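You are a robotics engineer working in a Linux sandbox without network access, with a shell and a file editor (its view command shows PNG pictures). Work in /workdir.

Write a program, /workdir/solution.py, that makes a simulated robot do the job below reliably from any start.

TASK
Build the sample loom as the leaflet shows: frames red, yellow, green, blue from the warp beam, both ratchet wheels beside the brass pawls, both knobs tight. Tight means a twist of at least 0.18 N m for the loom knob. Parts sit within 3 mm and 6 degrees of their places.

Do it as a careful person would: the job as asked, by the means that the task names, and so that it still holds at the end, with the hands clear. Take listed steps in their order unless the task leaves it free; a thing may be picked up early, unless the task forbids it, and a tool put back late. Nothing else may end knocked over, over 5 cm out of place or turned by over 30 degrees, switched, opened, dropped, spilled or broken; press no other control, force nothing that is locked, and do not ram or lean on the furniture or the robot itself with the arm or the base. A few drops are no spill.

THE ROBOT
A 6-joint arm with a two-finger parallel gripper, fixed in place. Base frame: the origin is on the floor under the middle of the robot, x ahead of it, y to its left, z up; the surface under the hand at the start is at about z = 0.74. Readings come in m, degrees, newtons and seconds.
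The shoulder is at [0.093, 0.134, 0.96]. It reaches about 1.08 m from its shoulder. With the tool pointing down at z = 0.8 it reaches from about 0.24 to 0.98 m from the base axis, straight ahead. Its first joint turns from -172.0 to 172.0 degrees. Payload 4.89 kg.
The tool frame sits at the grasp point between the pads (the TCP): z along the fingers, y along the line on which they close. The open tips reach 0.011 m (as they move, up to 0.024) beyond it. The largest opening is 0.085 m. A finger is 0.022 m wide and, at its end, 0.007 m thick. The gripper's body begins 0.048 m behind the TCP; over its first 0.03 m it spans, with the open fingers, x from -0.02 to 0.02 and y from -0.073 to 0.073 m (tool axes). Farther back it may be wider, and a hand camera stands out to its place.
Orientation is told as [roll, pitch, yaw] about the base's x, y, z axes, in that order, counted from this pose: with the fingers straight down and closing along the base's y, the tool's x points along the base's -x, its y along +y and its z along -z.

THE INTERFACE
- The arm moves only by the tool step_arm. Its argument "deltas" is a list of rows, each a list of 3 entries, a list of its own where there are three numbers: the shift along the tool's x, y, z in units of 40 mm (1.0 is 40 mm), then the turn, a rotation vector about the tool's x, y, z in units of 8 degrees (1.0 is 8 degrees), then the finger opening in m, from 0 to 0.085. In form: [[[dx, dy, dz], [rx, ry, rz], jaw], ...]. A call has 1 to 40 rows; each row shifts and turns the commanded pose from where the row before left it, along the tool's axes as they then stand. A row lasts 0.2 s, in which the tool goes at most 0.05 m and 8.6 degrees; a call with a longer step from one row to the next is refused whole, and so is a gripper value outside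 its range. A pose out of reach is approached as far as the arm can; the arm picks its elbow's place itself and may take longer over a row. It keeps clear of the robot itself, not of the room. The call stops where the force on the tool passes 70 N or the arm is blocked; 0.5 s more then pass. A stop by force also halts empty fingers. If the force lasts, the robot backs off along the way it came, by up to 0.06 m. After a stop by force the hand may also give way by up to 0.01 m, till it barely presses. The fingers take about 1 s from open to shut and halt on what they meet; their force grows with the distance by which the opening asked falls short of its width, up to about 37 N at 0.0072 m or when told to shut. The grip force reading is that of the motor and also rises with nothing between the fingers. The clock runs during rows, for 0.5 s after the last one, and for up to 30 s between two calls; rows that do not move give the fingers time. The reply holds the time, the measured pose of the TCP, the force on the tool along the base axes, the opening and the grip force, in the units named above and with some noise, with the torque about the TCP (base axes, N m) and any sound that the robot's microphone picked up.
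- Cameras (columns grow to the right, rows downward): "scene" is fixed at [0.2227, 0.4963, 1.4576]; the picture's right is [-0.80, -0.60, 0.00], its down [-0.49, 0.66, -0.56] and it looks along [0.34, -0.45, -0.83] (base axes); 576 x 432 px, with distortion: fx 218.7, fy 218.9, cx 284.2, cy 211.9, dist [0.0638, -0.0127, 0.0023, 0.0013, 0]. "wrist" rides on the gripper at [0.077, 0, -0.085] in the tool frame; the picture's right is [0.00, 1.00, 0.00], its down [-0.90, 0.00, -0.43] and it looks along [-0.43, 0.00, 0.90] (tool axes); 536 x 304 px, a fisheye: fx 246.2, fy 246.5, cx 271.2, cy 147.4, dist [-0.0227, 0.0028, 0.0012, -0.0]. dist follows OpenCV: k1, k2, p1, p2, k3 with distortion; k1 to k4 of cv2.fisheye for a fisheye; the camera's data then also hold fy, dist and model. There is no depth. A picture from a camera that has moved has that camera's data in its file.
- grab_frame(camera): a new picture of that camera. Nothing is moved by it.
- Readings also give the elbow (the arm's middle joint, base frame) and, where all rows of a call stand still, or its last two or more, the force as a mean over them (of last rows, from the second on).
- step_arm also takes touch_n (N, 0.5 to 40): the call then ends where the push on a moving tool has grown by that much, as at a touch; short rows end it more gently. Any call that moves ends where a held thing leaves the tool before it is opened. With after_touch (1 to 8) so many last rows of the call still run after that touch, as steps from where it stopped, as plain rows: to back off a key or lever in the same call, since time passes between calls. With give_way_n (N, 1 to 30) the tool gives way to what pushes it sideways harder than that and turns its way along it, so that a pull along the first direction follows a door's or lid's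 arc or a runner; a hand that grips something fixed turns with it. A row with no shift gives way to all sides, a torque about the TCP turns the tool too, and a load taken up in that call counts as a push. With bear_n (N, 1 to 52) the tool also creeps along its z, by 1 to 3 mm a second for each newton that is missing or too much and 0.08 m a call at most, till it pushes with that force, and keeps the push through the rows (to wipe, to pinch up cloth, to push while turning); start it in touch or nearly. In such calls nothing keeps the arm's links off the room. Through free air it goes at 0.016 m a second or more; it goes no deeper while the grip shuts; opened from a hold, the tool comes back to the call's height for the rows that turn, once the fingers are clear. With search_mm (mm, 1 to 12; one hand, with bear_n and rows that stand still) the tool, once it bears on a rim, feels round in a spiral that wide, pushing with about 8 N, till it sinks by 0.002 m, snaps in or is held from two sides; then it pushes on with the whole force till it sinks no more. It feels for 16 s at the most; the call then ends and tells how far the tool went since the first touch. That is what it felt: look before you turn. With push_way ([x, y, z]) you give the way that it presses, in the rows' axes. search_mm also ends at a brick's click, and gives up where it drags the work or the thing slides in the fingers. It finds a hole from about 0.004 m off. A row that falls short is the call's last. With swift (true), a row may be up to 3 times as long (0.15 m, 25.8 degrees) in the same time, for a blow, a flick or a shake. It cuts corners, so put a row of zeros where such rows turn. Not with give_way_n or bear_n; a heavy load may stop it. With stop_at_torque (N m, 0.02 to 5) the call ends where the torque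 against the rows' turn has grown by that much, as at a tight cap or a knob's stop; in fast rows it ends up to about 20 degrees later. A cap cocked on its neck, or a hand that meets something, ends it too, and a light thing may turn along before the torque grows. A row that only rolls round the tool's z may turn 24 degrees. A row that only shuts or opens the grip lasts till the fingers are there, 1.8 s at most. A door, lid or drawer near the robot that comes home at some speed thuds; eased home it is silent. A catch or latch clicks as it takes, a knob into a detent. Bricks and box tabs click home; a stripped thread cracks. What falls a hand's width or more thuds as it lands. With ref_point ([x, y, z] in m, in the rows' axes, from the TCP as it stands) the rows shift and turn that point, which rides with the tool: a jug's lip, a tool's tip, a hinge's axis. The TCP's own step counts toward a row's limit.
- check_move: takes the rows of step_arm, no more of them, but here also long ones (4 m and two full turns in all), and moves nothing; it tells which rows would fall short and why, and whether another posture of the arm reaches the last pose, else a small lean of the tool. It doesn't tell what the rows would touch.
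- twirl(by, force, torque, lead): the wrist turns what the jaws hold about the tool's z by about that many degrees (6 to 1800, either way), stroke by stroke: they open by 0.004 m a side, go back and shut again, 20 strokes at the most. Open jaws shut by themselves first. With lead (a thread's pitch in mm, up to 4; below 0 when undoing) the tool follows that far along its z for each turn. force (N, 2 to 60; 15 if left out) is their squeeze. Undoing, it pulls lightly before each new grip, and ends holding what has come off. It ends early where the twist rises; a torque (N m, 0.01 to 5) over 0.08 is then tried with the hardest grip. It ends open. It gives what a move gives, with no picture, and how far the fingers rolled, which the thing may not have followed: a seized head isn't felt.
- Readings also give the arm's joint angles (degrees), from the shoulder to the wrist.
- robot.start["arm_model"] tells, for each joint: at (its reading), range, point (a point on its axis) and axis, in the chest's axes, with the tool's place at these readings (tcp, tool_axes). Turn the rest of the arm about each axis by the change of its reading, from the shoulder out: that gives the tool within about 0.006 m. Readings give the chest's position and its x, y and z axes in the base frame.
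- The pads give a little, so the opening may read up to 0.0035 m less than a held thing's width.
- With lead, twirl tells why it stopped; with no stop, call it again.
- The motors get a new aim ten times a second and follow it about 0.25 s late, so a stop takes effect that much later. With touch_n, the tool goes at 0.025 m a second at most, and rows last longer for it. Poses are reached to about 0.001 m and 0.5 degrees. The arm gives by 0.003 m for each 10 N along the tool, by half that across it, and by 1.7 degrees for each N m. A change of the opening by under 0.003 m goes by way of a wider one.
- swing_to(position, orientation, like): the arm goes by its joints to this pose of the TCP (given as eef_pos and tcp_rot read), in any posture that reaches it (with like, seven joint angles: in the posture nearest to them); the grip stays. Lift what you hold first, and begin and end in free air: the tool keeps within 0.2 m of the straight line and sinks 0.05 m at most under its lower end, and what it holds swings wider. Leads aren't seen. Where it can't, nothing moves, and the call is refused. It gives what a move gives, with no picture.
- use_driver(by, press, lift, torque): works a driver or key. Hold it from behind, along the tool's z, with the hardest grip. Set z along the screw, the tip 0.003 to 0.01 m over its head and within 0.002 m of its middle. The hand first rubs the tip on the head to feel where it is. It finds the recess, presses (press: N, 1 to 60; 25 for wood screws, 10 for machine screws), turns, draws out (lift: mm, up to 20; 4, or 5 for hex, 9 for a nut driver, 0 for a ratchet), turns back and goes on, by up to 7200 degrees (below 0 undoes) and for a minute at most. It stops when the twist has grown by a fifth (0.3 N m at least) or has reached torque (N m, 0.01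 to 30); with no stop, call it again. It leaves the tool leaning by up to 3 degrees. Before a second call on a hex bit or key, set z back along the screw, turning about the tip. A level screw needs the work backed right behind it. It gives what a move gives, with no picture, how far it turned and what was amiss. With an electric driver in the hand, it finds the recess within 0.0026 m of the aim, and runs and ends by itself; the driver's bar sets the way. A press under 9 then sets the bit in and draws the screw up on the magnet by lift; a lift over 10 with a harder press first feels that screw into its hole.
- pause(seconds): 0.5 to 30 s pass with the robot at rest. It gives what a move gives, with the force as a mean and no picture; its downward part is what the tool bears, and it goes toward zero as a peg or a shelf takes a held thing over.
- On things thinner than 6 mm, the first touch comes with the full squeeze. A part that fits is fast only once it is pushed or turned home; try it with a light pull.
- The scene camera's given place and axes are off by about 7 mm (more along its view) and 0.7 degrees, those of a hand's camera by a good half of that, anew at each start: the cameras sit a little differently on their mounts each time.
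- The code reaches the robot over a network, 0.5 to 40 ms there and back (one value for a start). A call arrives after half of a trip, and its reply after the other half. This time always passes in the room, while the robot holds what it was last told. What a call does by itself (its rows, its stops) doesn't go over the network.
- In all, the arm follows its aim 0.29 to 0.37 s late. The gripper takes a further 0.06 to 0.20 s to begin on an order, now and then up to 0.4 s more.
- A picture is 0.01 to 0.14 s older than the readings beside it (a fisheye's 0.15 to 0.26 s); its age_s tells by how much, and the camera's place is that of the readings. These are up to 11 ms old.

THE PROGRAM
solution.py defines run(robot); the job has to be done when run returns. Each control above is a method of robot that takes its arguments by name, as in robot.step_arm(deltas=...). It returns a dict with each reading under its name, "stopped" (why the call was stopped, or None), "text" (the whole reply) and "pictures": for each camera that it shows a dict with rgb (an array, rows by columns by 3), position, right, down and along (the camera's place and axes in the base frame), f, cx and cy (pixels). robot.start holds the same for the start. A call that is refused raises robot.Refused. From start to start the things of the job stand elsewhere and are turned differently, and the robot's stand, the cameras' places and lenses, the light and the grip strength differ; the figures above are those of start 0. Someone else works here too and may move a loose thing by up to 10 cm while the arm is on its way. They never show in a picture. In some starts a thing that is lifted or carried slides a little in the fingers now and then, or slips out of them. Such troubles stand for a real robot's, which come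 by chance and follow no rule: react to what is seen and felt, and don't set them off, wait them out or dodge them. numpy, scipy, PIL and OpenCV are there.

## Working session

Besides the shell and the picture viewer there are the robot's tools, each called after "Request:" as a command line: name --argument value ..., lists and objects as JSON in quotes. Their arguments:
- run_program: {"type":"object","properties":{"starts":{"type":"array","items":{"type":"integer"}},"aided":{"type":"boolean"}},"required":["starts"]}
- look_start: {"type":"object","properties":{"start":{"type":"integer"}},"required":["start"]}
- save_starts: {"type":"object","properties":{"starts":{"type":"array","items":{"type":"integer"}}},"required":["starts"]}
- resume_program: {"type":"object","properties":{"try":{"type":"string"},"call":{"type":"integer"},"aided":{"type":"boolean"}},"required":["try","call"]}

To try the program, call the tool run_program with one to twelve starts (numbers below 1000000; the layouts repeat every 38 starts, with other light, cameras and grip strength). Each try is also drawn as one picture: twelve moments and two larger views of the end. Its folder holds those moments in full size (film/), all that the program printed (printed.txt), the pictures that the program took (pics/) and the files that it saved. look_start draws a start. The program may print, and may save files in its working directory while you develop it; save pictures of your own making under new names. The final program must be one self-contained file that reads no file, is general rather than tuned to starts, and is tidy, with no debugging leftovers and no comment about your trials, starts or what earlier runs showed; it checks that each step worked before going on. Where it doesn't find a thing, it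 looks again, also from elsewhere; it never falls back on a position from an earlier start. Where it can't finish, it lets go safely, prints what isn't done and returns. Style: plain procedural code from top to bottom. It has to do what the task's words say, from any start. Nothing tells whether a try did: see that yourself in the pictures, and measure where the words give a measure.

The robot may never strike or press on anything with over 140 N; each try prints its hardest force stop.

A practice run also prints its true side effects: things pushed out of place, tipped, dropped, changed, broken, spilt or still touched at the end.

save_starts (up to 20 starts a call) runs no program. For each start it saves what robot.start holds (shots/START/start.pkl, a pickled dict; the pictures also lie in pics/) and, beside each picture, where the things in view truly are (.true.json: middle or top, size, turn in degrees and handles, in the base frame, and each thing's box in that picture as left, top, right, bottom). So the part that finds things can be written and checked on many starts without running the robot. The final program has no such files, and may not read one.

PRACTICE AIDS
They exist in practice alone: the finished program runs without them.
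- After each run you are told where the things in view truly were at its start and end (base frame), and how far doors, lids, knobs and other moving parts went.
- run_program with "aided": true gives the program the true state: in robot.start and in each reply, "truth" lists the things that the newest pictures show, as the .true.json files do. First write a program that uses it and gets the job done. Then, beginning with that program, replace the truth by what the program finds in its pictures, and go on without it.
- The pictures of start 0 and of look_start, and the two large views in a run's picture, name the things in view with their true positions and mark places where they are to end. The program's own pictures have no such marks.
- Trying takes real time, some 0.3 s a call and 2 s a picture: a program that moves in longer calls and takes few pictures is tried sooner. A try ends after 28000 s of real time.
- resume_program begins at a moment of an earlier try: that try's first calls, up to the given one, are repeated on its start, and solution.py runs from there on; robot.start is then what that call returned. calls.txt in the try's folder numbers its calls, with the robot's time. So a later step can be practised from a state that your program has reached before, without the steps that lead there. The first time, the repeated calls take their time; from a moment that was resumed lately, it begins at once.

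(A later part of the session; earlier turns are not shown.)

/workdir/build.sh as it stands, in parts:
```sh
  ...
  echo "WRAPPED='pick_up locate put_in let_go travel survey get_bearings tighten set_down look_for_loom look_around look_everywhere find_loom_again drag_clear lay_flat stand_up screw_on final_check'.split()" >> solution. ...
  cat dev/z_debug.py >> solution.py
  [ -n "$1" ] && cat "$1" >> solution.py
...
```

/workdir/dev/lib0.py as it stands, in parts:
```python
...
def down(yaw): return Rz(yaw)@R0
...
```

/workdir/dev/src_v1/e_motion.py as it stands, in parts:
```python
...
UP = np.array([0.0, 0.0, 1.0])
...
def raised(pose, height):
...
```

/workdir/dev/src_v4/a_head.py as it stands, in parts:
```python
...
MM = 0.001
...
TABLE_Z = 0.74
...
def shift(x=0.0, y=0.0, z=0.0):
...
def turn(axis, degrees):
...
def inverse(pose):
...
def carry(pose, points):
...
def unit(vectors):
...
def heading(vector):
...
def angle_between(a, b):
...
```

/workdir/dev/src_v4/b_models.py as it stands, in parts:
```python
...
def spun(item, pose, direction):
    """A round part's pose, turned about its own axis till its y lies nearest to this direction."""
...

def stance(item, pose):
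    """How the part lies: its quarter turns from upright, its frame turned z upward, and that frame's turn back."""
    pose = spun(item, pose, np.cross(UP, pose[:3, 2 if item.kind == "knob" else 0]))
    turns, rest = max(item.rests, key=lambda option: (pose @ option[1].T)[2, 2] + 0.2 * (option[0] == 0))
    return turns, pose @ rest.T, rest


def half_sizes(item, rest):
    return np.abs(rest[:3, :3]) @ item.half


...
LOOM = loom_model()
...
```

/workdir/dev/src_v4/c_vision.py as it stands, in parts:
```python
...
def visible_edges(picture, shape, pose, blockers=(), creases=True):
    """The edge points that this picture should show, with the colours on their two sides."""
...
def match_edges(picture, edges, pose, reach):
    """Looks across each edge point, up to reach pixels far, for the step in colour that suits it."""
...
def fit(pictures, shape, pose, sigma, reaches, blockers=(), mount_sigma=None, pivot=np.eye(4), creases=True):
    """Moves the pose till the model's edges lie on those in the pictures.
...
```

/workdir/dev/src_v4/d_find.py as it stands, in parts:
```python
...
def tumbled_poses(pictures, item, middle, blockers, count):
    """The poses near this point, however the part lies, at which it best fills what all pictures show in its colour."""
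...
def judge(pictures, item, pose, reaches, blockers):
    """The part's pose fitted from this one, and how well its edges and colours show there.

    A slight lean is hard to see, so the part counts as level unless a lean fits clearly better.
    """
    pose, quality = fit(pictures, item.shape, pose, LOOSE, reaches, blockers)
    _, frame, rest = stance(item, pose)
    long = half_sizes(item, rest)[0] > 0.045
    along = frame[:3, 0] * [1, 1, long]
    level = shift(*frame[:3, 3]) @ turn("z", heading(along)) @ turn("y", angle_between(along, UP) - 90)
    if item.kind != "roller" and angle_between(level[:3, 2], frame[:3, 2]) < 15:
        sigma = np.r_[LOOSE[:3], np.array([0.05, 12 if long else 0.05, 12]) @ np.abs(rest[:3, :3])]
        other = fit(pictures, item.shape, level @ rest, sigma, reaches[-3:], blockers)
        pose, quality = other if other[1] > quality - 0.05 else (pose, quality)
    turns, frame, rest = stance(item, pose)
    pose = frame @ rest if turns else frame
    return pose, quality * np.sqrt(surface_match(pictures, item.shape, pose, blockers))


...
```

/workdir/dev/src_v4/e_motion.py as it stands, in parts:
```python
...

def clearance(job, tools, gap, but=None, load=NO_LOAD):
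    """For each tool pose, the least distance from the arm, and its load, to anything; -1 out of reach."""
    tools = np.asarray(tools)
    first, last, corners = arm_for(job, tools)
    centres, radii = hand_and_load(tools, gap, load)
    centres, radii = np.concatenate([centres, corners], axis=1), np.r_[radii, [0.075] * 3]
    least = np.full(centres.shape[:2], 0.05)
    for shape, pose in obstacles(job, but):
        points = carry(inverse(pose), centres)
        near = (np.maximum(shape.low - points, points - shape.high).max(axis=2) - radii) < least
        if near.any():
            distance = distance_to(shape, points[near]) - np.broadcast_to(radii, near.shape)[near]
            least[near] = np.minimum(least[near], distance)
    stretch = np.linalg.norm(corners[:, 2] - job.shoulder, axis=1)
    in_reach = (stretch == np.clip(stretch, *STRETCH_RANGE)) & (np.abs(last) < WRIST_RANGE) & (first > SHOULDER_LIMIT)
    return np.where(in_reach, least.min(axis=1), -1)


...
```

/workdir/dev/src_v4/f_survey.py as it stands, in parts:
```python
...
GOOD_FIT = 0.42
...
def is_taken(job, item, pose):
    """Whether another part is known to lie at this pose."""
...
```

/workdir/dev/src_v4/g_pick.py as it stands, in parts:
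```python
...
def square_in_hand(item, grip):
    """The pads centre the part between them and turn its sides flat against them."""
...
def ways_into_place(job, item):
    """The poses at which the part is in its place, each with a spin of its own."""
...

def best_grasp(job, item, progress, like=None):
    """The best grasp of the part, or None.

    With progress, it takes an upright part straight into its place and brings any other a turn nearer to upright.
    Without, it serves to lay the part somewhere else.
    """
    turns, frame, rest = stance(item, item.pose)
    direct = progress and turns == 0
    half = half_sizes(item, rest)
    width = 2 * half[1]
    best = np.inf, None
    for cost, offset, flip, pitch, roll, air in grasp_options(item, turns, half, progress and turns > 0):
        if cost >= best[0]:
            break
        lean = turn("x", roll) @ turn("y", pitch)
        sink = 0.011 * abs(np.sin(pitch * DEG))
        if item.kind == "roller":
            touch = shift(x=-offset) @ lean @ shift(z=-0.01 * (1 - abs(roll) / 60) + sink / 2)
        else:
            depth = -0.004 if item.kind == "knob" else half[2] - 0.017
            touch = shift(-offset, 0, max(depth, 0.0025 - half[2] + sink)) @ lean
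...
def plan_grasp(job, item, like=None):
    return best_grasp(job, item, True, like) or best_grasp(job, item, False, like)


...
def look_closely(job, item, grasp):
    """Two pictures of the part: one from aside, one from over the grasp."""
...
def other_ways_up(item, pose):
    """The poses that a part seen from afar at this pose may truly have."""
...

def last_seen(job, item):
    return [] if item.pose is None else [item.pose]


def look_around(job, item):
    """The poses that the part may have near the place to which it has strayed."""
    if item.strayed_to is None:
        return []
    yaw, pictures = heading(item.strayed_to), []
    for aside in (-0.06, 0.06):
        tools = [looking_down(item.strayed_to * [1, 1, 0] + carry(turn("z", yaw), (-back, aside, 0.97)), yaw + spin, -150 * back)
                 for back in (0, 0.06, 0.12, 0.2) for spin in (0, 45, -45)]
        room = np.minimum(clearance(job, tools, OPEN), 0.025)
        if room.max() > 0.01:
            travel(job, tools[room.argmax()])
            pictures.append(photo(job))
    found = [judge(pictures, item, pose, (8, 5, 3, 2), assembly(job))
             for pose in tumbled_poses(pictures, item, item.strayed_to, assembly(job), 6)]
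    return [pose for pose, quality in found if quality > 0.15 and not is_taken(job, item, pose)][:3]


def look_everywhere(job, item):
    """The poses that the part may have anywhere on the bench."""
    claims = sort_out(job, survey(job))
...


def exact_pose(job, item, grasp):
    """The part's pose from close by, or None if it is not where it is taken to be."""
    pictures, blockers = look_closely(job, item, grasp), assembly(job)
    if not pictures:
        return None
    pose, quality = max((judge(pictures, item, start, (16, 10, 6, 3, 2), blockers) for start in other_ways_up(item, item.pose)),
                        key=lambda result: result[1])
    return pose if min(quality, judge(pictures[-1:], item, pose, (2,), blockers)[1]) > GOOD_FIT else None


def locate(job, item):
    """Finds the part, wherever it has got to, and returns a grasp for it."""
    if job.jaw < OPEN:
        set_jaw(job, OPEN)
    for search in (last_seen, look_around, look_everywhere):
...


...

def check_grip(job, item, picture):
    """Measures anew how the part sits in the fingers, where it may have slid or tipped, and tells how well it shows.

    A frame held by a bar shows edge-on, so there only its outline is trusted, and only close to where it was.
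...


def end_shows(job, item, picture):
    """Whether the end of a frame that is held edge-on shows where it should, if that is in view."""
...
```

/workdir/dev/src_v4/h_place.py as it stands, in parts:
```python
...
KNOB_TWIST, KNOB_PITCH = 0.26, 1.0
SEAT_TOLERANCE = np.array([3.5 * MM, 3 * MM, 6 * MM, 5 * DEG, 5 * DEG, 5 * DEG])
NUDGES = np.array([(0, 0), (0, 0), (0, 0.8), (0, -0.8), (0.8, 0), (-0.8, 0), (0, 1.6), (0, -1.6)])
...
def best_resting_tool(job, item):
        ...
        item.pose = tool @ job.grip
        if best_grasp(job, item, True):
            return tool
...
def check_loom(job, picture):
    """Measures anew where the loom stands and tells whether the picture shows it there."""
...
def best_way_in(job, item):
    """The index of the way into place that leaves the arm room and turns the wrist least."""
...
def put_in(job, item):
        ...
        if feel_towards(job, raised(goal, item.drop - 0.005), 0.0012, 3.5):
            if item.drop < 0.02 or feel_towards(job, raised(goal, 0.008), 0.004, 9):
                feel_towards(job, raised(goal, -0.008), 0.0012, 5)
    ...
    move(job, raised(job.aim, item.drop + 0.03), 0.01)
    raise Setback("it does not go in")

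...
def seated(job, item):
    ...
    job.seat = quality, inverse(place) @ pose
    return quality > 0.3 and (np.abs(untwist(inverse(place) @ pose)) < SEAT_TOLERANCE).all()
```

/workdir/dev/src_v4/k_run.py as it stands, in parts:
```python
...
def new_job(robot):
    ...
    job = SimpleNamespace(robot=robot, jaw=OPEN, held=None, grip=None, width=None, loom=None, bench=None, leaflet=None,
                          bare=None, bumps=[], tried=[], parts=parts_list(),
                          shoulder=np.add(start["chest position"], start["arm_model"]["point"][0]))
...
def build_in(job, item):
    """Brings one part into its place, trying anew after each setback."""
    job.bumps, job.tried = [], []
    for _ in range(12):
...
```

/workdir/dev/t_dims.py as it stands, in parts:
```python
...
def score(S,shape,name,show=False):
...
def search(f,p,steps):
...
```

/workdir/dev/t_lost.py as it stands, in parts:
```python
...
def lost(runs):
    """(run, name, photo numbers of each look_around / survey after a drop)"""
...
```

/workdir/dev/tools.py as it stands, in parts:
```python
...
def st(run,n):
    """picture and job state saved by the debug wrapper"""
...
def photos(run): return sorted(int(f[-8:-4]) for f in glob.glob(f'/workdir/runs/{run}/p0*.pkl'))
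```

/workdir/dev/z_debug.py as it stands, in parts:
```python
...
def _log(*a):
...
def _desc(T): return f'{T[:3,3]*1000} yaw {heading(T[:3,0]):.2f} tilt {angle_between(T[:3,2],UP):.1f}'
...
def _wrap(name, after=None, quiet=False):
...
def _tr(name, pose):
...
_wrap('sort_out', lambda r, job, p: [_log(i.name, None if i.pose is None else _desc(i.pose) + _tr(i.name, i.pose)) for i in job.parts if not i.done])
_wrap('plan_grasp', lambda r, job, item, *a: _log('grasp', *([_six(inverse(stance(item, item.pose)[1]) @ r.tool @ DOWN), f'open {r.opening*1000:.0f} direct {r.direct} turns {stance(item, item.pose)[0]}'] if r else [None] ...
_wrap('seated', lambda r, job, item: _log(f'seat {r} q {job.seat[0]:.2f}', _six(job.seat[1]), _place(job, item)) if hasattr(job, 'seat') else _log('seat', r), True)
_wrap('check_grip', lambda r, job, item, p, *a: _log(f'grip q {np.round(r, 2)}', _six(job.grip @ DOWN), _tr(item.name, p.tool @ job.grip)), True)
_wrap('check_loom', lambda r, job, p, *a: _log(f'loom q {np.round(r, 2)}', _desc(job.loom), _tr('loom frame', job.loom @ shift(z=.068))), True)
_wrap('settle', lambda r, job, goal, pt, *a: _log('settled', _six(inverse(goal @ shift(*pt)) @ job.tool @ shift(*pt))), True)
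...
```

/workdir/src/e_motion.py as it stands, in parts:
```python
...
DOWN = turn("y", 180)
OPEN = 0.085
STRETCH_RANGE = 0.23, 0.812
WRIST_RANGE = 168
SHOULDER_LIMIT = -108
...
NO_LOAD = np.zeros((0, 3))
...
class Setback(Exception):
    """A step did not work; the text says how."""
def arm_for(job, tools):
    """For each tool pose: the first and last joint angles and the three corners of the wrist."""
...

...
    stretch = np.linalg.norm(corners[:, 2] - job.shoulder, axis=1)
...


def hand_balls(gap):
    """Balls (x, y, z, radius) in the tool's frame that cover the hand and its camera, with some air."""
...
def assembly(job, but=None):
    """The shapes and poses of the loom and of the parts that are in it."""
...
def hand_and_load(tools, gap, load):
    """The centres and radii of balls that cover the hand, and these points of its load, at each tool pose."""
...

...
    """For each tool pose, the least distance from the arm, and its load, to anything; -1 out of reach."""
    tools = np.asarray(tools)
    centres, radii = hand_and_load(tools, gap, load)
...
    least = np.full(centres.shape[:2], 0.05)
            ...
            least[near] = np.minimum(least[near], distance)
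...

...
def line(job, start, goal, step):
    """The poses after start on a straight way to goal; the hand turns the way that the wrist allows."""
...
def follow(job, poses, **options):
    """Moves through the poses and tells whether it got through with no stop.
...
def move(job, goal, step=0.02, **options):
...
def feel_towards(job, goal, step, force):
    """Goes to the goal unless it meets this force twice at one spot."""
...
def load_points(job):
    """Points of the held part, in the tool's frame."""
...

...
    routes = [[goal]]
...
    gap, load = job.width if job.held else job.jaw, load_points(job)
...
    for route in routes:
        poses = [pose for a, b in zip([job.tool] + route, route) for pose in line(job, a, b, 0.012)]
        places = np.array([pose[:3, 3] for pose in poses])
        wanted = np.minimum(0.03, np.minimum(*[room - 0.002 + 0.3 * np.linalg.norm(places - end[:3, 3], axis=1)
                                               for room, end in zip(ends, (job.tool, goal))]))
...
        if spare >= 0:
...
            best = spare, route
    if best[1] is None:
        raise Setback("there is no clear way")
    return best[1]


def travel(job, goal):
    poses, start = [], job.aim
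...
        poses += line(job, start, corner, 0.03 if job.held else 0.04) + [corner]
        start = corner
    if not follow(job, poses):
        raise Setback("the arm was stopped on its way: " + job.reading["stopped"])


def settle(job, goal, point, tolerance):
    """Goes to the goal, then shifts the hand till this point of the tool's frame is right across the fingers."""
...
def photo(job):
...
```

```bash
cd /workdir && diff -rq src dev/src_v4; python3 - <<'E'
def sub(f,a,b):
    s=open(f).read(); assert s.count(a)==1,(f,a,s.count(a)); open(f,'w').write(s.replace(a,b))
f='src/e_motion.py'
sub(f,'''def hand_balls(gap):''','''def overreach(job, tools):
    """For each tool pose, how far it lies beyond what the arm can do; below 0 within."""
    first, last, corners = arm_for(job, np.asarray(tools))
    stretch = np.linalg.norm(corners[:, 2] - job.shoulder, axis=1)
    return np.max([STRETCH_RANGE[0] - stretch, stretch - STRETCH_RANGE[1], (np.abs(last) - WRIST_RANGE) * MM,
                   (SHOULDER_LIMIT - first) * MM], axis=0)


def hand_balls(gap):''')
sub(f,'''def clearance(job, tools, gap, but=None, load=NO_LOAD):''','''def clearance(job, tools, gap, but=None, load=NO_LOAD, leeway=0.0):''')
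sub(f,'''    first, last, corners = arm_for(job, tools)
    centres, radii = hand_and_load(tools, gap, load)
    centres, radii = np.concatenate([centres, corners], axis=1), np.r_[radii, [0.075] * 3]''','''    centres, radii = hand_and_load(tools, gap, load)
    centres, radii = np.concatenate([centres, arm_for(job, tools)[2]], axis=1), np.r_[radii, [0.075] * 3]''')
sub(f,'''    stretch = np.linalg.norm(corners[:, 2] - job.shoulder, axis=1)
    in_reach = (stretch == np.clip(stretch, *STRETCH_RANGE)) & (np.abs(last) < WRIST_RANGE) & (first > SHOULDER_LIMIT)
    return np.where(in_reach, least.min(axis=1), -1)''','''    return np.where(overreach(job, tools) <= leeway, least.min(axis=1), -1)''')
s=open(f).read()
a=s.index('def travel(job, goal):'); b=s.index('def settle(')
s=s[:a]+'''def clear_route(job, goal):
    """The corners of the lowest way to the goal that is clear: up and towards the robot, across, and down."""
    routes = [[goal]]
    for height, pull in product((0.92, 0.96, 1.0, 1.05, 1.1), (0, 0.025, 0.06, 0.15)):
        routes.append([shift(*pull * unit(job.shoulder - end[:3, 3]) * [1, 1, 0] + UP * max(height - end[2, 3], 0)) @ end
                       for end in (job.tool, goal)] + [goal])
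    gap, load = job.width if job.held else job.jaw, load_points(job)
    leeway = max(overreach(job, [job.tool, goal]).max() + MM, 0)
    ends = clearance(job, [job.tool, goal], gap, load=load, leeway=leeway)
    best = -np.inf, None
    for route in routes:
        poses = [pose for a, b in zip([job.tool] + route, route) for pose in line(job, a, b, 0.012)]
        places = np.array([pose[:3, 3] for pose in poses])
        wanted = np.minimum(0.03, np.minimum(*[room - 0.002 + 0.3 * np.linalg.norm(places - end[:3, 3], axis=1)
                                               for room, end in zip(ends, (job.tool, goal))]))
        room = clearance(job, poses, gap, load=load, leeway=leeway)
        spare = (room - wanted).min()
        if spare >= 0:
            return route
        if spare > best[0] and (room > np.minimum(wanted - 0.002, 0.005)).all():
            best = spare, route
    if best[1] is None:
        raise Setback("there is no clear way")
    return best[1]


def travel(job, goal):
    poses, start = [], job.aim
    for corner in clear_route(job, goal):
        poses += line(job, start, corner, 0.03 if job.held else 0.04) + [corner]
        start = corner
    if not follow(job, poses):
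        raise Setback("the arm was stopped on its way: " + job.reading["stopped"])


'''+s[b:]
open(f,'w').write(s)
E
cat dev/t_lost.py; ls runs | tr '\n' ' '
```

```text
exec(open('/workdir/dev/tools.py').read())
import re,os
def lost(runs):
    """(run, name, photo numbers of each look_around / survey after a drop)"""
    for run in runs:
        L=open(f'/workdir/runs/{run}/log.txt').read().split('\n'); name=None; cur=None
        for l in L:
            m=re.match(r'=== drop (.*) \d+',l)
            if m: name=m.group(1); first=True
            m=re.match(r'\s*> (look_around|look_everywhere) (.*)',l)
            if m: cur=[]; kind=m.group(1); nm=m.group(2); depth=len(l)-len(l.lstrip()); continue
            if cur is not None:
                if len(l)-len(l.lstrip())<=depth:
                    yield run,nm,kind,cur; cur=None
                else:
                    m=re.search(r'#(\d+) photo',l)
                    if m: cur.append(int(m.group(1)))
if __name__=='__main__':
    seen=set(); ims=[]
    for run,name,kind,ns in lost(sorted(os.path.basename(r) for r in glob.glob(f'/workdir/runs/{sys.argv[1]}'))):
        if (run,name) in seen or not ns: continue
        seen.add((run,name))
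        pic,job=st(run,ns[-1]); t=[t for t in pic.truth if t['name']==name]
        failed='FAILED '+name in open(f'/workdir/runs/{run}/log.txt').read()
        print(run,name,ns,'FAILED' if failed else '',[(x['centre'],x['yaw'],x['tilt']) for x in t], 'tool',pic.tool[:3,3])
        if failed and t:
            c=project(pic,[t[0]['centre']])[0]*2; im=draw(pic,[],2); x=int(np.clip(c[0]-200,0,im.shape[1]-400)); y=int(np.clip(c[1]-150,0,im.shape[0]-300))
            ims.append(label(np.ascontiguousarray(im[y:y+300,x:x+400]),f'{run[9:]} {name[:6]} {ns[-1]}'))
    grid(ims,4)
002_start1 003_start17 004_start17 005_start17 006_start7 007_start0 007_start10 007_start11 007_start12 007_start13 007_start14 007_start16 007_start19 007_start4 007_start5 008_start1 008_start7 009_start1 010_start1 010_start3 010_start7 010_start8 011_start7 012_start3 012_start4 012_start5 012_start7 015_start3 015_start4 015_start5 015_start7 016_start5 017_start0 017_start14 017_start17 017_start19 017_start41 017_start5 017_start54 017_start9 018_start1 018_start10 018_start12 018_start13 018_start2 018_start54 018_start6 018_start8 019_start1 019_start12 019_start13 019_start17 019_start2 019_start6 020_start6 
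```

```bash
cd /workdir && export OMP_NUM_THREADS=1 && python3 - <<'E'
def sub(f,a,b):
    s=open(f).read(); assert s.count(a)==1,(f,a,s.count(a)); open(f,'w').write(s.replace(a,b))
sub('src/e_motion.py',"(room > np.minimum(wanted - 0.002, 0.005)).all():","room.min() > min(ends.min(), 0.005) - 0.003:")
E
cat > dev/t_route.py <<'E'
exec(open('/workdir/dev/tools.py').read())
import re,os
for run in sorted(os.path.basename(r) for r in glob.glob(f'/workdir/runs/{sys.argv[1]}')):
    L=open(f'/workdir/runs/{run}/log.txt').read().split('\n'); last=None; name=None
    for i,l in enumerate(L):
        m=re.search(r'#(\d+) photo',l)
        if m: last=int(m[1])
        m=re.match(r'> put_in (.*)',l)
        if m:
            try:
                d=pickle.load(open(f'/workdir/runs/{run}/p{last:04d}.pkl','rb'))
            except OSError: continue
            pic,job=st(run,last); it=job.by[m[1]]; job.held=it; job.tool=job.aim=raised(job.tool,0.03)
            if job.width is None: job.width=2*it.half[1]
            over=max(it.drop + 0.03, LOOM.high[2] + 0.02 + it.half[2] - it.place[2, 3])
            try:
                goal=raised(ways_into_place(job, it)[best_way_in(job,it)] @ inverse(job.grip), over); t=time.time()
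                r=clear_route(job,goal)
                poses=[pose for a, b in zip([job.tool] + r, r) for pose in line(job, a, b, 0.012)]
                room=clearance(job,poses,job.width,load=load_points(job),leeway=1)
                ov=overreach(job,[job.tool,goal])*1000
                if room.min()<0.015 or ov.max()>-3: print(run,m[1],'over',ov,'first',(r[0][:3,3]-job.tool[:3,3])*1000,len(r),'room',room[:6]*1000,f'{room.min()*1000:.1f} {time.time()-t:.1f}s')
            except Setback as e: print(run,m[1],'!!',e)
E
python3 dev/t_route.py '01[789]*'
```

```text
017_start14 green heddle frame over [ -1.3  -60.55] first [  0.    0.  131.5] 3 room [50. 50. 50. 50. 50. 50.] 22.9 0.6s
017_start19 take-up roller over [-10.85 -30.48] first [349.31 426.18 125.68] 1 room [11.39 22.53 33.67 42.94 42.94 42.22] 11.4 0.1s
017_start5 warp beam over [-35.67  -1.31] first [  0.    0.  105.5] 3 room [27.41 34.76 36.88 41.22 47.92 50.  ] 27.4 0.1s
017_start9 red heddle frame over [ -2.45 -53.18] first [  0.    0.  129.4] 3 room [36.93 36.97 36.97 37.   38.13 42.46] 33.3 0.7s
018_start6 green heddle frame over [ -0.85 -54.67] first [  0.    0.  128.3] 3 room [50. 50. 50. 50. 50. 50.] 22.7 0.7s
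```

```bash
cd /workdir && grep -n '^===\|^> \|!!' runs/019_start2/log.txt | head -30; cat dev/x6.py
```

```text
1:> get_bearings
55:> locate red heddle frame
68:> travel
76:> travel
80:> travel
88:> let_go red heddle frame
91:> locate red heddle frame
105:> travel
113:> travel
117:> travel
123:> let_go red heddle frame
126:> locate red heddle frame
140:> travel
147:> travel
151:> travel
158:> let_go red heddle frame
161:> locate yellow heddle frame
175:> travel
183:> travel
185: !! Setback travel it slipped out of the fingers
187:> locate green heddle frame
220:> travel
228:> travel
232:> travel
239:> let_go green heddle frame
242:> locate green heddle frame
256:> travel
263:> travel
267:> travel
273:> let_go green heddle frame
def dev_run(robot):
    """frames gripped at known odd angles and depths, photographed in the hand"""
    job=new_job(robot); get_bearings(job); rng=np.random.default_rng(int(abs(job.loom[0,3])*1e6))
    for item in job.parts[2:7]:
        for k in range(3):
            try:
                grasp=locate(job,item); home=item.pose
                tip=rng.choice([-18,-12,-8,-4,0,4,8,12,18]); slide=rng.choice([0,0,3,5,8])*MM
                pads=shift(z=tip_reach(0.008)-0.008)
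                tool=grasp.tool@pads@turn('y',tip)@shift(z=-slide)@inverse(pads)
                nominal=square_in_hand(item,inverse(grasp.tool)@home)
                job.jaw=grasp.opening
                travel(job,tool@shift(z=-0.05)); settle(job,tool@shift(z=-0.032),(0,0,.02),1.2*MM); feel_towards(job,tool,0.003,3.5); set_jaw(job,0)
                job.grip,job.width=square_in_hand(item,inverse(job.tool)@home),grasp.width; job.held=item; at=job.aim
                move(job,raised(job.aim,0.035),0.006)
                travel(job,raised(job.loom@item.place@turn('z',0 if (job.loom@item.place)[:3,0]@home[:3,0]>0 else 180)@inverse(job.grip),item.drop+0.02))
                p=photo(job); _log('SAMPLE',p.n,item.name,tip,slide,'|',*untwist(nominal),'|',*untwist(job.grip))
                travel(job,raised(at,0.04)); settle(job,raised(at,0.03),(0,0,.08),0.6*MM); feel_towards(job,at,0.003,5); let_go(job,item)
            except Setback as e:
                _log('setback',e)
                if job.held: set_down(job,item)
                break
```

```bash
cd /workdir && export OMP_NUM_THREADS=1 && sed -n 161,187p runs/019_start2/log.txt | cut -c1-190; cat > /tmp/t.py <<'E'
exec(open('/workdir/dev/tools.py').read())
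run='019_start2'
ns=[n for n in photos(run)]
import re
L=open(f'/workdir/runs/{run}/log.txt').read().split('\n')
n=[int(re.search(r'#(\d+) photo',l)[1]) for l in L[161:183] if 'photo' in l][-1]
pic,job=st(run,n); it=job.by['yellow heddle frame']
l=[l for l in L[161:183] if 'step_arm' in l][-1]; print(l)
p=np.array([float(x) for x in re.search(r' p \[(.*?)\]',l)[1].split()])/1000; r=eval(re.search(r' r (\[.*?\])',l)[1])
job.tool=job.aim=shift(*p)@turn('xyz',r)@DOWN; job.held=it; job.width=.008
job.grip=square_in_hand(it,inverse(raised(job.tool,-.035))@it.pose)
goal=raised(job.loom@it.place@inverse(job.grip),it.drop+.02)
for g in (goal,raised(job.loom@it.place@turn('z',180)@inverse(job.grip),it.drop+.02)):
    print(overreach(job,[job.tool,g])*1000)
    r=clear_route(job,g); print([(x[:3,3]-job.tool[:3,3])*1000 for x in r])
    poses=[pose for a, b in zip([job.tool] + r, r) for pose in line(job, a, b, 0.012)]
    print(clearance(job,poses,job.width,load=load_points(job),leeway=1)*1000)
E
python3 /tmp/t.py
```

```text
> locate yellow heddle frame
 #83 step_arm rows 1 {} t 201.9 p [ 821.2 -164.4  912.2] r [0.0, -17.7, -46.6] F [0.5, -0.3, -0.5] T [0.0, 0.01, -0.01] gap 85.0 0.1 
 > plan_grasp yellow heddle frame
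 grasp [-0.    0.   47.59 -0.   -0.   -0.  ] open 28 direct True turns 0
 > travel
  #84 step_arm rows 5 {} t 203.6 p [ 890.  -144.2  968.1] r [0.0, -0.1, -45.8] F [-0.5, 0.1, 0.5] T [0.02, -0.03, 0.03] gap 85.0 0.0 
 #85 photo
 > travel
  #86 step_arm rows 5 {} t 205.3 p [926.3 -80.4 906.4] r [0.0, -0.1, -45.8] F [0.0, 0.2, 0.9] T [0.02, -0.02, 0.01] gap 85.0 0.1 
 #87 photo
 judge 2 q 0.72 [925.81 -80.87 792.16] yaw -46.15 tilt 0.2 truth d [ 0.81  0.13 -0.84] dyaw -0.2 tilt 0
 judge 1 q 0.94 [925.78 -80.7  793.14] yaw -46.09 tilt 0.2 truth d [0.78 0.3  0.14] dyaw -0.1 tilt 0
 > plan_grasp yellow heddle frame
 grasp [ 0.    0.   47.59  0.   -0.   -0.  ] open 28 direct True turns 0
> travel
 #88 step_arm rows 4 {} t 207.1 p [932.7 -87.5 895.1] r [0.1, 8.6, -46.4] F [-0.6, 0.2, 0.1] T [-0.01, -0.01, 0.05] gap 27.6 0.1 
#89 step_arm rows 4 {} t 208.5 p [930.  -86.5 878.6] r [0.2, 9.3, -46.4] F [0.2, -0.1, 0.9] T [-0.01, -0.02, -0.01] gap 27.6 0.0 
#90 step_arm rows 2 {} t 209.6 p [933.2 -88.7 878.9] r [0.3, 9.2, -46.4] F [0.2, -0.5, 0.2] T [-0.01, -0.01, -0.05] gap 27.6 0.1 
settled [-0.19  0.02 -3.22 -0.35 -2.57  0.24]
#91 step_arm rows 13 {'touch_n': 3.5} t 212.9 p [927.7 -83.6 844.2] r [0.1, 10.6, -45.9] F [-0.4, 0.3, -0.8] T [-0.03, 0.03, 0.01] gap 27.6 0.0 
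#92 step_arm rows 1 {} t 214.3 p [927.7 -83.6 844.2] r [0.1, 10.6, -45.9] F [0.4, -0.4, -1.2] T [0.02, 0.04, 0.02] gap 7.9 32.6 
#93 step_arm rows 7 {} t 216.4 p [927.7 -82.2 880.4] r [0.1, 10.6, -45.9] F [-0.9, 0.5, 0.2] T [-0.03, 0.0, -0.02] gap 7.9 33.0 
> travel
 #94 step_arm rows 15 {} t 218.5 p [ 804.7 -175.4  919.4] r [0.2, 7.4, -8.3] F [-0.8, -0.6, 0.9] T [0.07, -0.07, 0.03] gap 0.0 26.4 stopped in row 8: the held thing left the tool; the comman
 !! Setback travel it slipped out of the fingers
setback it slipped out of the fingers
> locate green heddle frame
#93 step_arm rows 7 {} t 216.4 p [927.7 -82.2 880.4] r [0.1, 10.6, -45.9] F [-0.9, 0.5, 0.2] T [-0.03, 0.0, -0.02] gap 7.9 33.0 
[  3.63 -65.83]
[array([-59.48,   5.64, 169.6 ]), array([-332.91, -182.54,  169.6 ]), array([-279.14, -209.16,   90.19])]
[34.28 31.72 29.12 26.63 26.43 30.95 38.56 47.81 50.   50.   50.   50.   50.   50.   50.   50.   50.   50.   50.   50.   50.   50.   50.   50.   50.   50.
 50.   50.   50.   50.   50.   50.   50.   50.   50.   50.   50.   50.   50.   50.   50.   50.   50.   50.   50.   50.   48.11 37.82 27.9  18.81 11.95  9.8 ]
[  3.63 -74.08]
[array([-59.48,   5.64, 169.6 ]), array([-330.03, -180.34,  169.6 ]), array([-276.12, -206.67,   90.19])]
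[34.28 31.72 29.12 26.63 26.43 30.95 38.56 47.81 50.   50.   50.   50.   50.   50.   50.   50.   50.   50.   50.   50.   50.   50.   50.   50.   50.   50.
 50.   50.   50.   50.   50.   50.   50.   50.   50.   50.   50.   50.   50.   50.   50.   50.   50.   50.   50.   50.   47.18 37.09 27.49 18.76 11.54  9.05]
```

```bash
cd /workdir && export OMP_NUM_THREADS=1 && python3 dev/t_lost.py '018*' | grep FAILED | cut -c1-200; grep -h '!! Setback' runs/018_*/log.txt | grep -v 'travel\|pick_up there\|pick_up it is not\|put_in it slipped\|set_down it slipped' | sed 's/^ *//' | sort | uniq -c
```

```text
018_start1 blue heddle frame [231, 233] FAILED [([0.76, -0.307, 0.771], 123.0, 88)] tool [ 0.76 -0.27  0.97]
018_start10 blue heddle frame [157, 159] FAILED [([0.714, -0.306, 0.772], 31.0, 102)] tool [ 0.71 -0.27  0.97]
018_start12 red heddle frame [40, 42] FAILED [([0.742, -0.41, 0.744], -23.0, 90)] tool [ 0.69 -0.29  0.97]
018_start12 yellow heddle frame [104, 106] FAILED [([0.683, -0.074, 0.771], -47.0, 90)] tool [ 0.79 -0.16  0.97]
018_start12 green heddle frame [325, 327] FAILED [([0.621, -0.192, 0.76], -132.0, 65)] tool [ 0.56 -0.19  0.97]
018_start12 blue heddle frame [443, 445] FAILED [([0.632, -0.299, 0.755], 41.0, 93)] tool [ 0.66 -0.27  0.97]
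018_start13 green heddle frame [125, 127, 129, 131, 133, 135, 137] FAILED [([0.549, -0.229, 0.775], -104.0, 90)] tool [ 0.55 -0.44  1.08]
018_start13 blue heddle frame [225, 227] FAILED [([0.726, -0.088, 0.777], 7.0, 91)] tool [ 0.73 -0.04  0.97]
018_start13 reed [453, 455] FAILED [([0.779, -0.052, 0.785], -133.0, 0)] tool [0.78 0.01 0.97]
018_start2 reed [274, 276] FAILED [([0.65, -0.126, 0.769], -137.0, 33)] tool [ 0.62 -0.08  0.97]
018_start54 yellow heddle frame [146, 148] FAILED [([0.697, -0.449, 0.799], 42.0, 153)] tool [ 0.72 -0.39  0.97]
018_start54 blue heddle frame [513, 515] FAILED [([0.679, -0.358, 0.799], -131.0, 40)] tool [ 0.66 -0.35  0.97]
018_start54 reed [757, 759] FAILED [] tool [ 0.52 -0.44  0.97]
018_start8 blue heddle frame [233, 235] FAILED [([0.785, -0.287, 0.777], 56.0, 90)] tool [ 0.79 -0.24  0.97]
018_start8 reed [470, 472] FAILED [([0.721, -0.334, 0.773], -94.0, 62)] tool [ 0.72 -0.32  0.97]
     51 !! Setback locate it is not to be found
      7 !! Setback locate there is no room to take it
      3 !! Setback pick_up it is no longer where it was
      8 !! Setback pick_up it slipped out of the fingers
      7 !! Setback pick_up the fingers did not shut on it as planned
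      4 !! Setback put_in it does not go in
```

View /tmp/a.png

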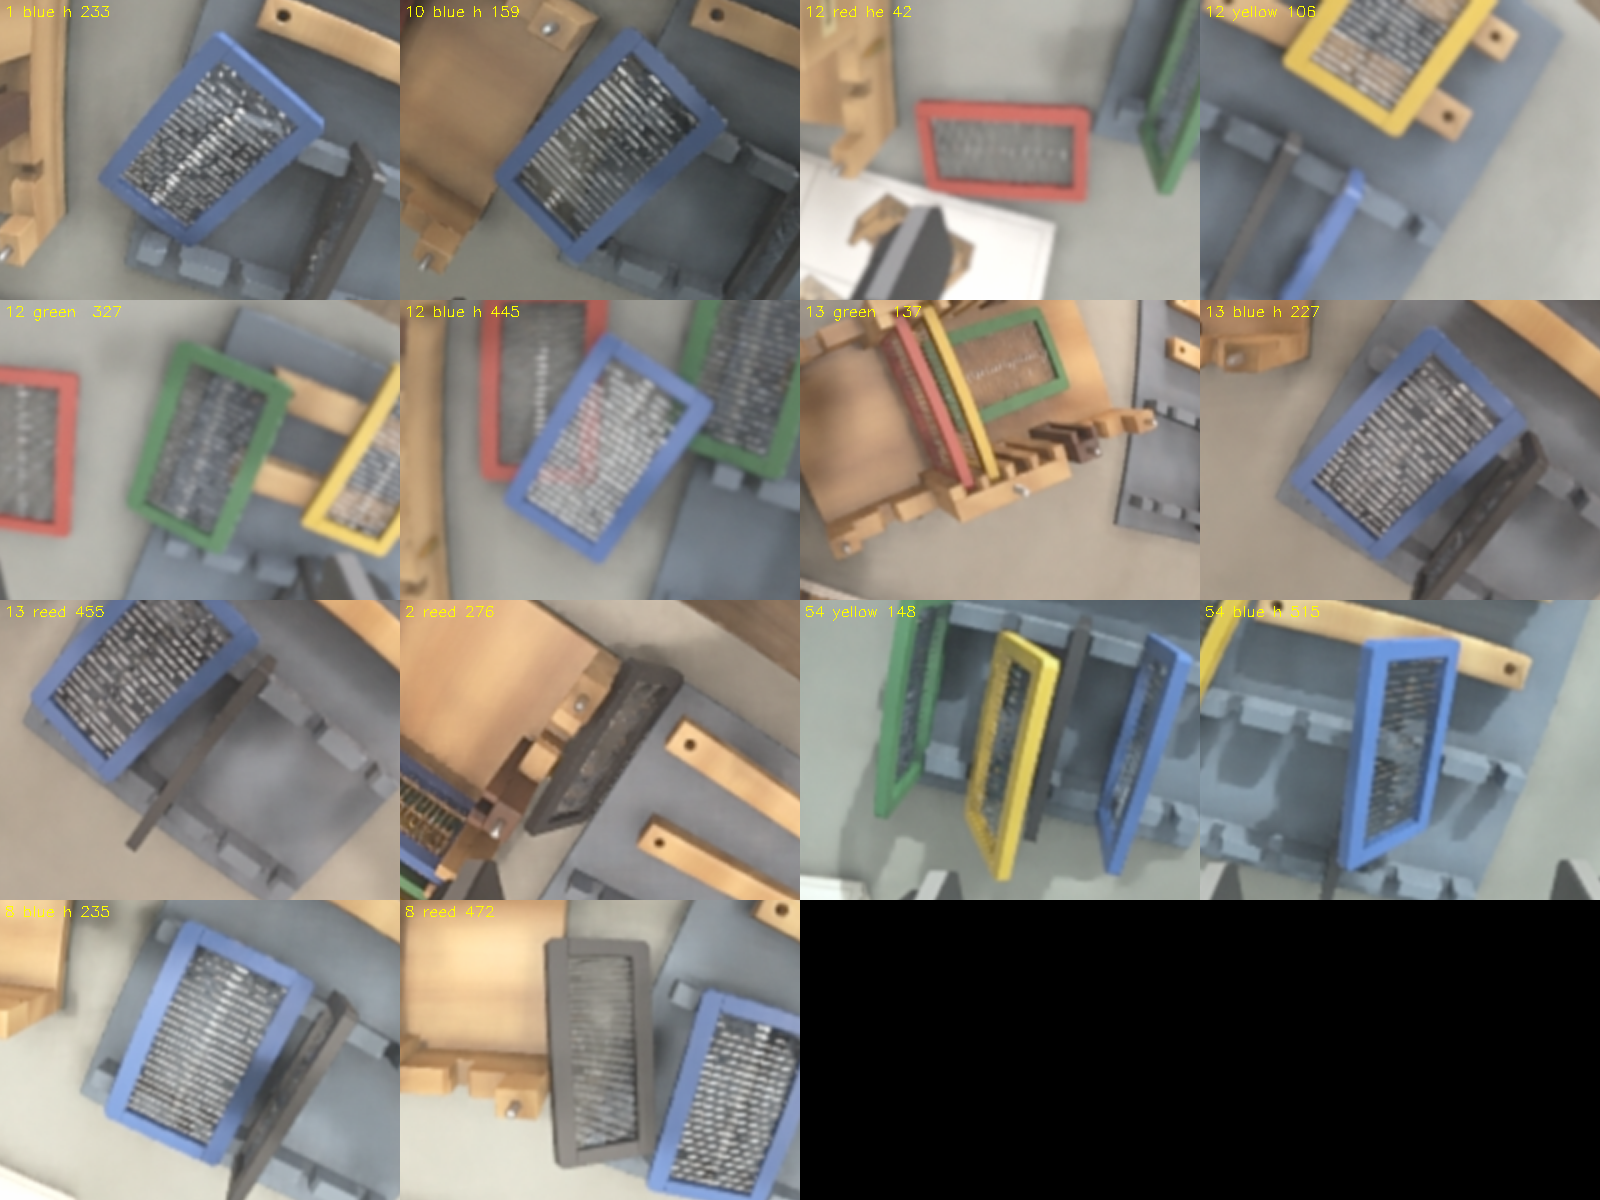

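```bash
cd /workdir && export OMP_NUM_THREADS=1 && python3 - <<'E'
def sub(f,a,b):
    s=open(f).read(); assert s.count(a)==1,(f,a,s.count(a)); open(f,'w').write(s.replace(a,b))
def between(f,a,b,new):
    s=open(f).read(); i=s.index(a); j=s.index(b,i) if b else len(s); open(f,'w').write(s[:i]+new+s[j:])
f='src/b_models.py'
between(f,'def stance(item, pose):','def half_sizes','''def stances(item, pose):
    """The ways in which the part may count as lying, the nearest first.

    Each is its quarter turns from upright, its frame turned z upward, and that frame's turn back.
    """
    pose = spun(item, pose, np.cross(UP, pose[:3, 2 if item.kind == "knob" else 0]))
    options = [(turns, pose @ rest.T, rest) for turns, rest in item.rests]
    options.sort(key=lambda option: -option[1][2, 2] - 0.2 * (option[0] == 0))
    return options[:1] + [option for option in options[1:] if option[1][2, 2] > 0.45]


''')
f='src/d_find.py'
sub(f,"_, frame, rest = stance(item, pose)\n    long","_, frame, rest = stances(item, pose)[0]\n    long")
sub(f,"turns, frame, rest = stance(item, pose)","turns, frame, rest = stances(item, pose)[0]")
f='src/g_pick.py'
sub(f,'''def best_grasp(job, item, progress, like=None):
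    """The best grasp of the part, or None.
''','''def best_grasp(job, item, stance, progress, like=None):
    """The best grasp of the part in this stance, or None.
''')
sub(f,"turns, frame, rest = stance(item, item.pose)","turns, frame, rest = stance")
sub(f,"half[2] - 0.017","half[2] - 0.0205")
sub(f,'''    return best_grasp(job, item, True, like) or best_grasp(job, item, False, like)
''','''    for progress, stance in product((True, False), sorted(stances(item, item.pose), key=lambda stance: stance[0])):
        grasp = best_grasp(job, item, stance, progress, like)
        if grasp:
            return grasp
    return None
''')
between(f,'def look_around(job, item):','def look_everywhere','''def look_around(job, item):
    """The poses that the part may have near the place to which it has strayed."""
    if item.strayed_to is None:
        return []
    spot, pictures = shift(*item.strayed_to[:2], TABLE_Z) @ turn("z", heading(item.strayed_to)), []
    for spin in (-90, 0, 90):
        tools = [spot @ turn("yx", (-back, aside)) @ turn("z", spin * share) @ shift(-0.03, 0, 0.26) @ DOWN
                 for back in (0, 12, 25, 40) for aside in (0, 20, -20) for share in (1, 0.6)]
        room = np.minimum(clearance(job, tools, OPEN), 0.025)
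        if room.max() > 0.01:
            travel(job, tools[room.argmax()])
            pictures.append(photo(job))
    if len(pictures) < 2:
        return []
    found = tumbled_fits(job, item, pictures, item.strayed_to)
    return [pose for pose, quality in found if quality > max(0.15, found[0][1] / 2)][:3]


''')
sub(f,'''def last_seen(job, item):''','''def tumbled_fits(job, item, pictures, middle):
    """The poses near this point at which the pictures may show the part, each with its quality, the best first."""
    found = [judge(pictures, item, pose, (8, 5, 3, 2), assembly(job))
             for pose in tumbled_poses(pictures, item, middle, assembly(job), 6)]
    return sorted([(pose, quality) for pose, quality in found if not is_taken(job, item, pose)], key=lambda fit: -fit[1])


def last_seen(job, item):''')
between(f,'def exact_pose(job, item, grasp):','def locate','''def exact_pose(job, item, grasp):
    """The part's pose from close by, or None if it is not where it is taken to be."""
    pictures, blockers = look_closely(job, item, grasp), assembly(job)
    if not pictures:
        return None
    fits = [judge(pictures, item, start, (16, 10, 6, 3, 2), blockers) for start in other_ways_up(item, item.pose)]
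    if item.strayed_to is not None and len(pictures) > 1 and max(quality for _, quality in fits) < 0.62:
        fits += [(pose, quality - 0.05) for pose, quality in tumbled_fits(job, item, pictures, item.pose[:3, 3])
                 if np.linalg.norm(pose[:3, 3] - item.pose[:3, 3]) < 0.05]
    pose, quality = max(fits, key=lambda result: result[1])
    return pose if min(quality, judge(pictures[-1:], item, pose, (2,), blockers)[1]) > GOOD_FIT else None


''')
between(f,'def end_shows(',None,'''def grip_is_sure(job, item, picture):
    """Measures the grip anew and tells whether the picture leaves no doubt about it.

    Of a frame that is held edge-on, it is the end towards the camera that gives away a tilt.
    """
    before = job.grip
    quality = check_grip(job, item, picture)
    if job.width > 0.01:
        return quality > 0.3
    edges = visible_edges(picture, item.shape, picture.tool @ job.grip, creases=False)
    end = (np.abs(edges.tangents[:, 1]) > 0.9) & (carry(job.grip, edges.points)[:, 0] > 0)
    if end.any() and np.median(match_edges(picture, edges, picture.tool @ job.grip, 2).score[end]) < 0.15:
        return False
    return quality > 0.62 and angle_between(before[:3, 2], job.grip[:3, 2]) < 3.5


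''')
f='src/h_place.py'
sub(f,"if best_grasp(job, item, True):","if best_grasp(job, item, stances(item, item.pose)[0], True):")
sub(f,'''        check_grip(job, item, picture)
        check_loom(job, picture)
        if room''','''        if not grip_is_sure(job, item, picture) and job.doubts < 2:
            job.doubts += 1
            break
        check_loom(job, picture)
        if room''')
sub(f,"feel_towards(job, raised(goal, 0.008), 0.004, 9):","move(job, raised(goal, 0.008), 0.004, touch_n=9):")
sub(f,'raise Setback("it does not go in")','raise Setback("it does not go in as it is held")')
sub(f,"return quality > 0.3 and","return quality > SEAT_FIT[item.kind] and")
sub(f,"SEAT_TOLERANCE = ",'SEAT_FIT = {"roller": 0.3, "frame": 0.56, "bar": 0.45, "knob": 0.35}\nSEAT_TOLERANCE = ')
sub('src/k_run.py',"job.bumps, job.tried = [], []","job.bumps, job.tried, job.doubts = [], [], 0")
sub('src/k_run.py',"bumps=[], tried=[], ","bumps=[], tried=[], doubts=0, ")
s=open('dev/z_debug.py').read().replace("stance(item, item.pose)[","stances(item, item.pose)[0][")
s=s.replace("_wrap('check_loom'","_wrap('grip_is_sure', lambda r, *a: r or _log('DOUBT'), True)\n_wrap('tumbled_fits', lambda r, job, item, *a: [_log(f'tumbled q {q:.2f}', _desc(p), _tr(item.name, p)) for p, q in r[:3]], True)\n_wrap('check_loom'")
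open('dev/z_debug.py','w').write(s)
E
cat > dev/t_room.py <<'E'
exec(open('/workdir/dev/t_lost.py').read().split("\nif __name__")[0])
seen=set()
for run,name,kind,ns in lost(sorted(os.path.basename(r) for r in glob.glob(f'/workdir/runs/{sys.argv[1]}'))):
    if kind!='look_around' or not ns: continue
    if 'FAILED '+name not in open(f'/workdir/runs/{run}/log.txt').read(): continue
    ps=[st(run,k) for k in ns]; job=ps[-1][1]; pics=[p for p,_ in ps]; it=job.by[name]
    t=[t for t in pics[-1].truth if t['name']==name]
    if not t: continue
    t=t[0]; mid=np.mean([p.tool[:3,3] for p in pics],0)
    key=(run,name,tuple(np.round(t['centre'],2)))
    if key in seen or np.linalg.norm((mid-t['centre'])[:2])>0.2: continue
    seen.add(key)
    res=tumbled_fits(job,it,pics,mid)
    if not res: continue
    it.pose,q=res[0]; d=np.linalg.norm(it.pose[:3,3]-t['centre'])*1000; t0=time.time()
    g=plan_grasp(job,it); t1=time.time(); fix=[]
    if not g:
        for o in job.parts:
            if o is not it and not o.done and o.pose is not None and np.linalg.norm(o.pose[:3,3]-it.pose[:3,3])<.15:
                keep=o.pose; o.pose=None
                if plan_grasp(job,it): fix.append(o.name)
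                o.pose=keep
    print(run[4:],name[:6],ns[0],t['tilt'],f'q {q:.2f} d {d:.0f}',[s[0] for s in stances(it,it.pose)],g and (g.direct,round(g.opening*1000),round(angle_between(g.tool[:3,2],-UP))),fix,f'{t1-t0:.0f}s',flush=True)
E
python3 dev/t_room.py '018*'
```

```text
start1 blue h 231 88 q 0.73 d 0 [2] (False, 85, 25) [] 2s
start1 blue h 375 90 q 0.77 d 2 [2] (False, 85, 21) [] 0s
start10 blue h 157 102 q 0.79 d 1 [2] (False, 85, 32) [] 3s
start12 red he 40 90 q 0.70 d 1 [2] (False, 85, 1) [] 4s
start12 red he 59 90 q 0.74 d 1 [2] (False, 85, 17) [] 10s
start12 red he 74 90 q 0.78 d 2 [2] None [] 12s
start12 yellow 104 90 q 0.60 d 64 [1, 2] (False, 28, 43) [] 1s
start12 green  325 65 q 0.73 d 1 [2] (False, 85, 39) [] 1s
start12 blue h 443 93 q 0.76 d 1 [2] (False, 85, 32) [] 1s
start12 blue h 468 89 q 0.75 d 1 [2] (False, 85, 6) [] 13s
start12 blue h 503 87 q 0.79 d 1 [2] (False, 85, 28) [] 1s
start13 blue h 225 91 q 0.68 d 1 [2] (False, 85, 32) [] 0s
start13 reed 453 0 q 0.66 d 1 [0] (True, 28, 0) [] 0s
start13 reed 484 1 q 0.12 d 103 [1] (False, 20, 52) [] 1s
start2 reed 274 33 q 0.48 d 9 [0, 2] None [] 40s
start54 yellow 146 153 q 0.77 d 0 [0, 2] None ['green heddle frame', 'reed'] 28s
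start54 blue h 513 40 q 0.73 d 1 [0, 2] (True, 28, 40) [] 0s
start54 blue h 559 90 q 0.71 d 1 [2] (False, 85, 37) [] 1s
start8 blue h 233 90 q 0.69 d 1 [2] (False, 85, 41) [] 1s
start8 reed 470 62 q 0.61 d 1 [2, 0] (False, 84, 43) [] 16s
start8 reed 490 80 q 0.34 d 19 [0] (True, 28, 4) [] 0s
```

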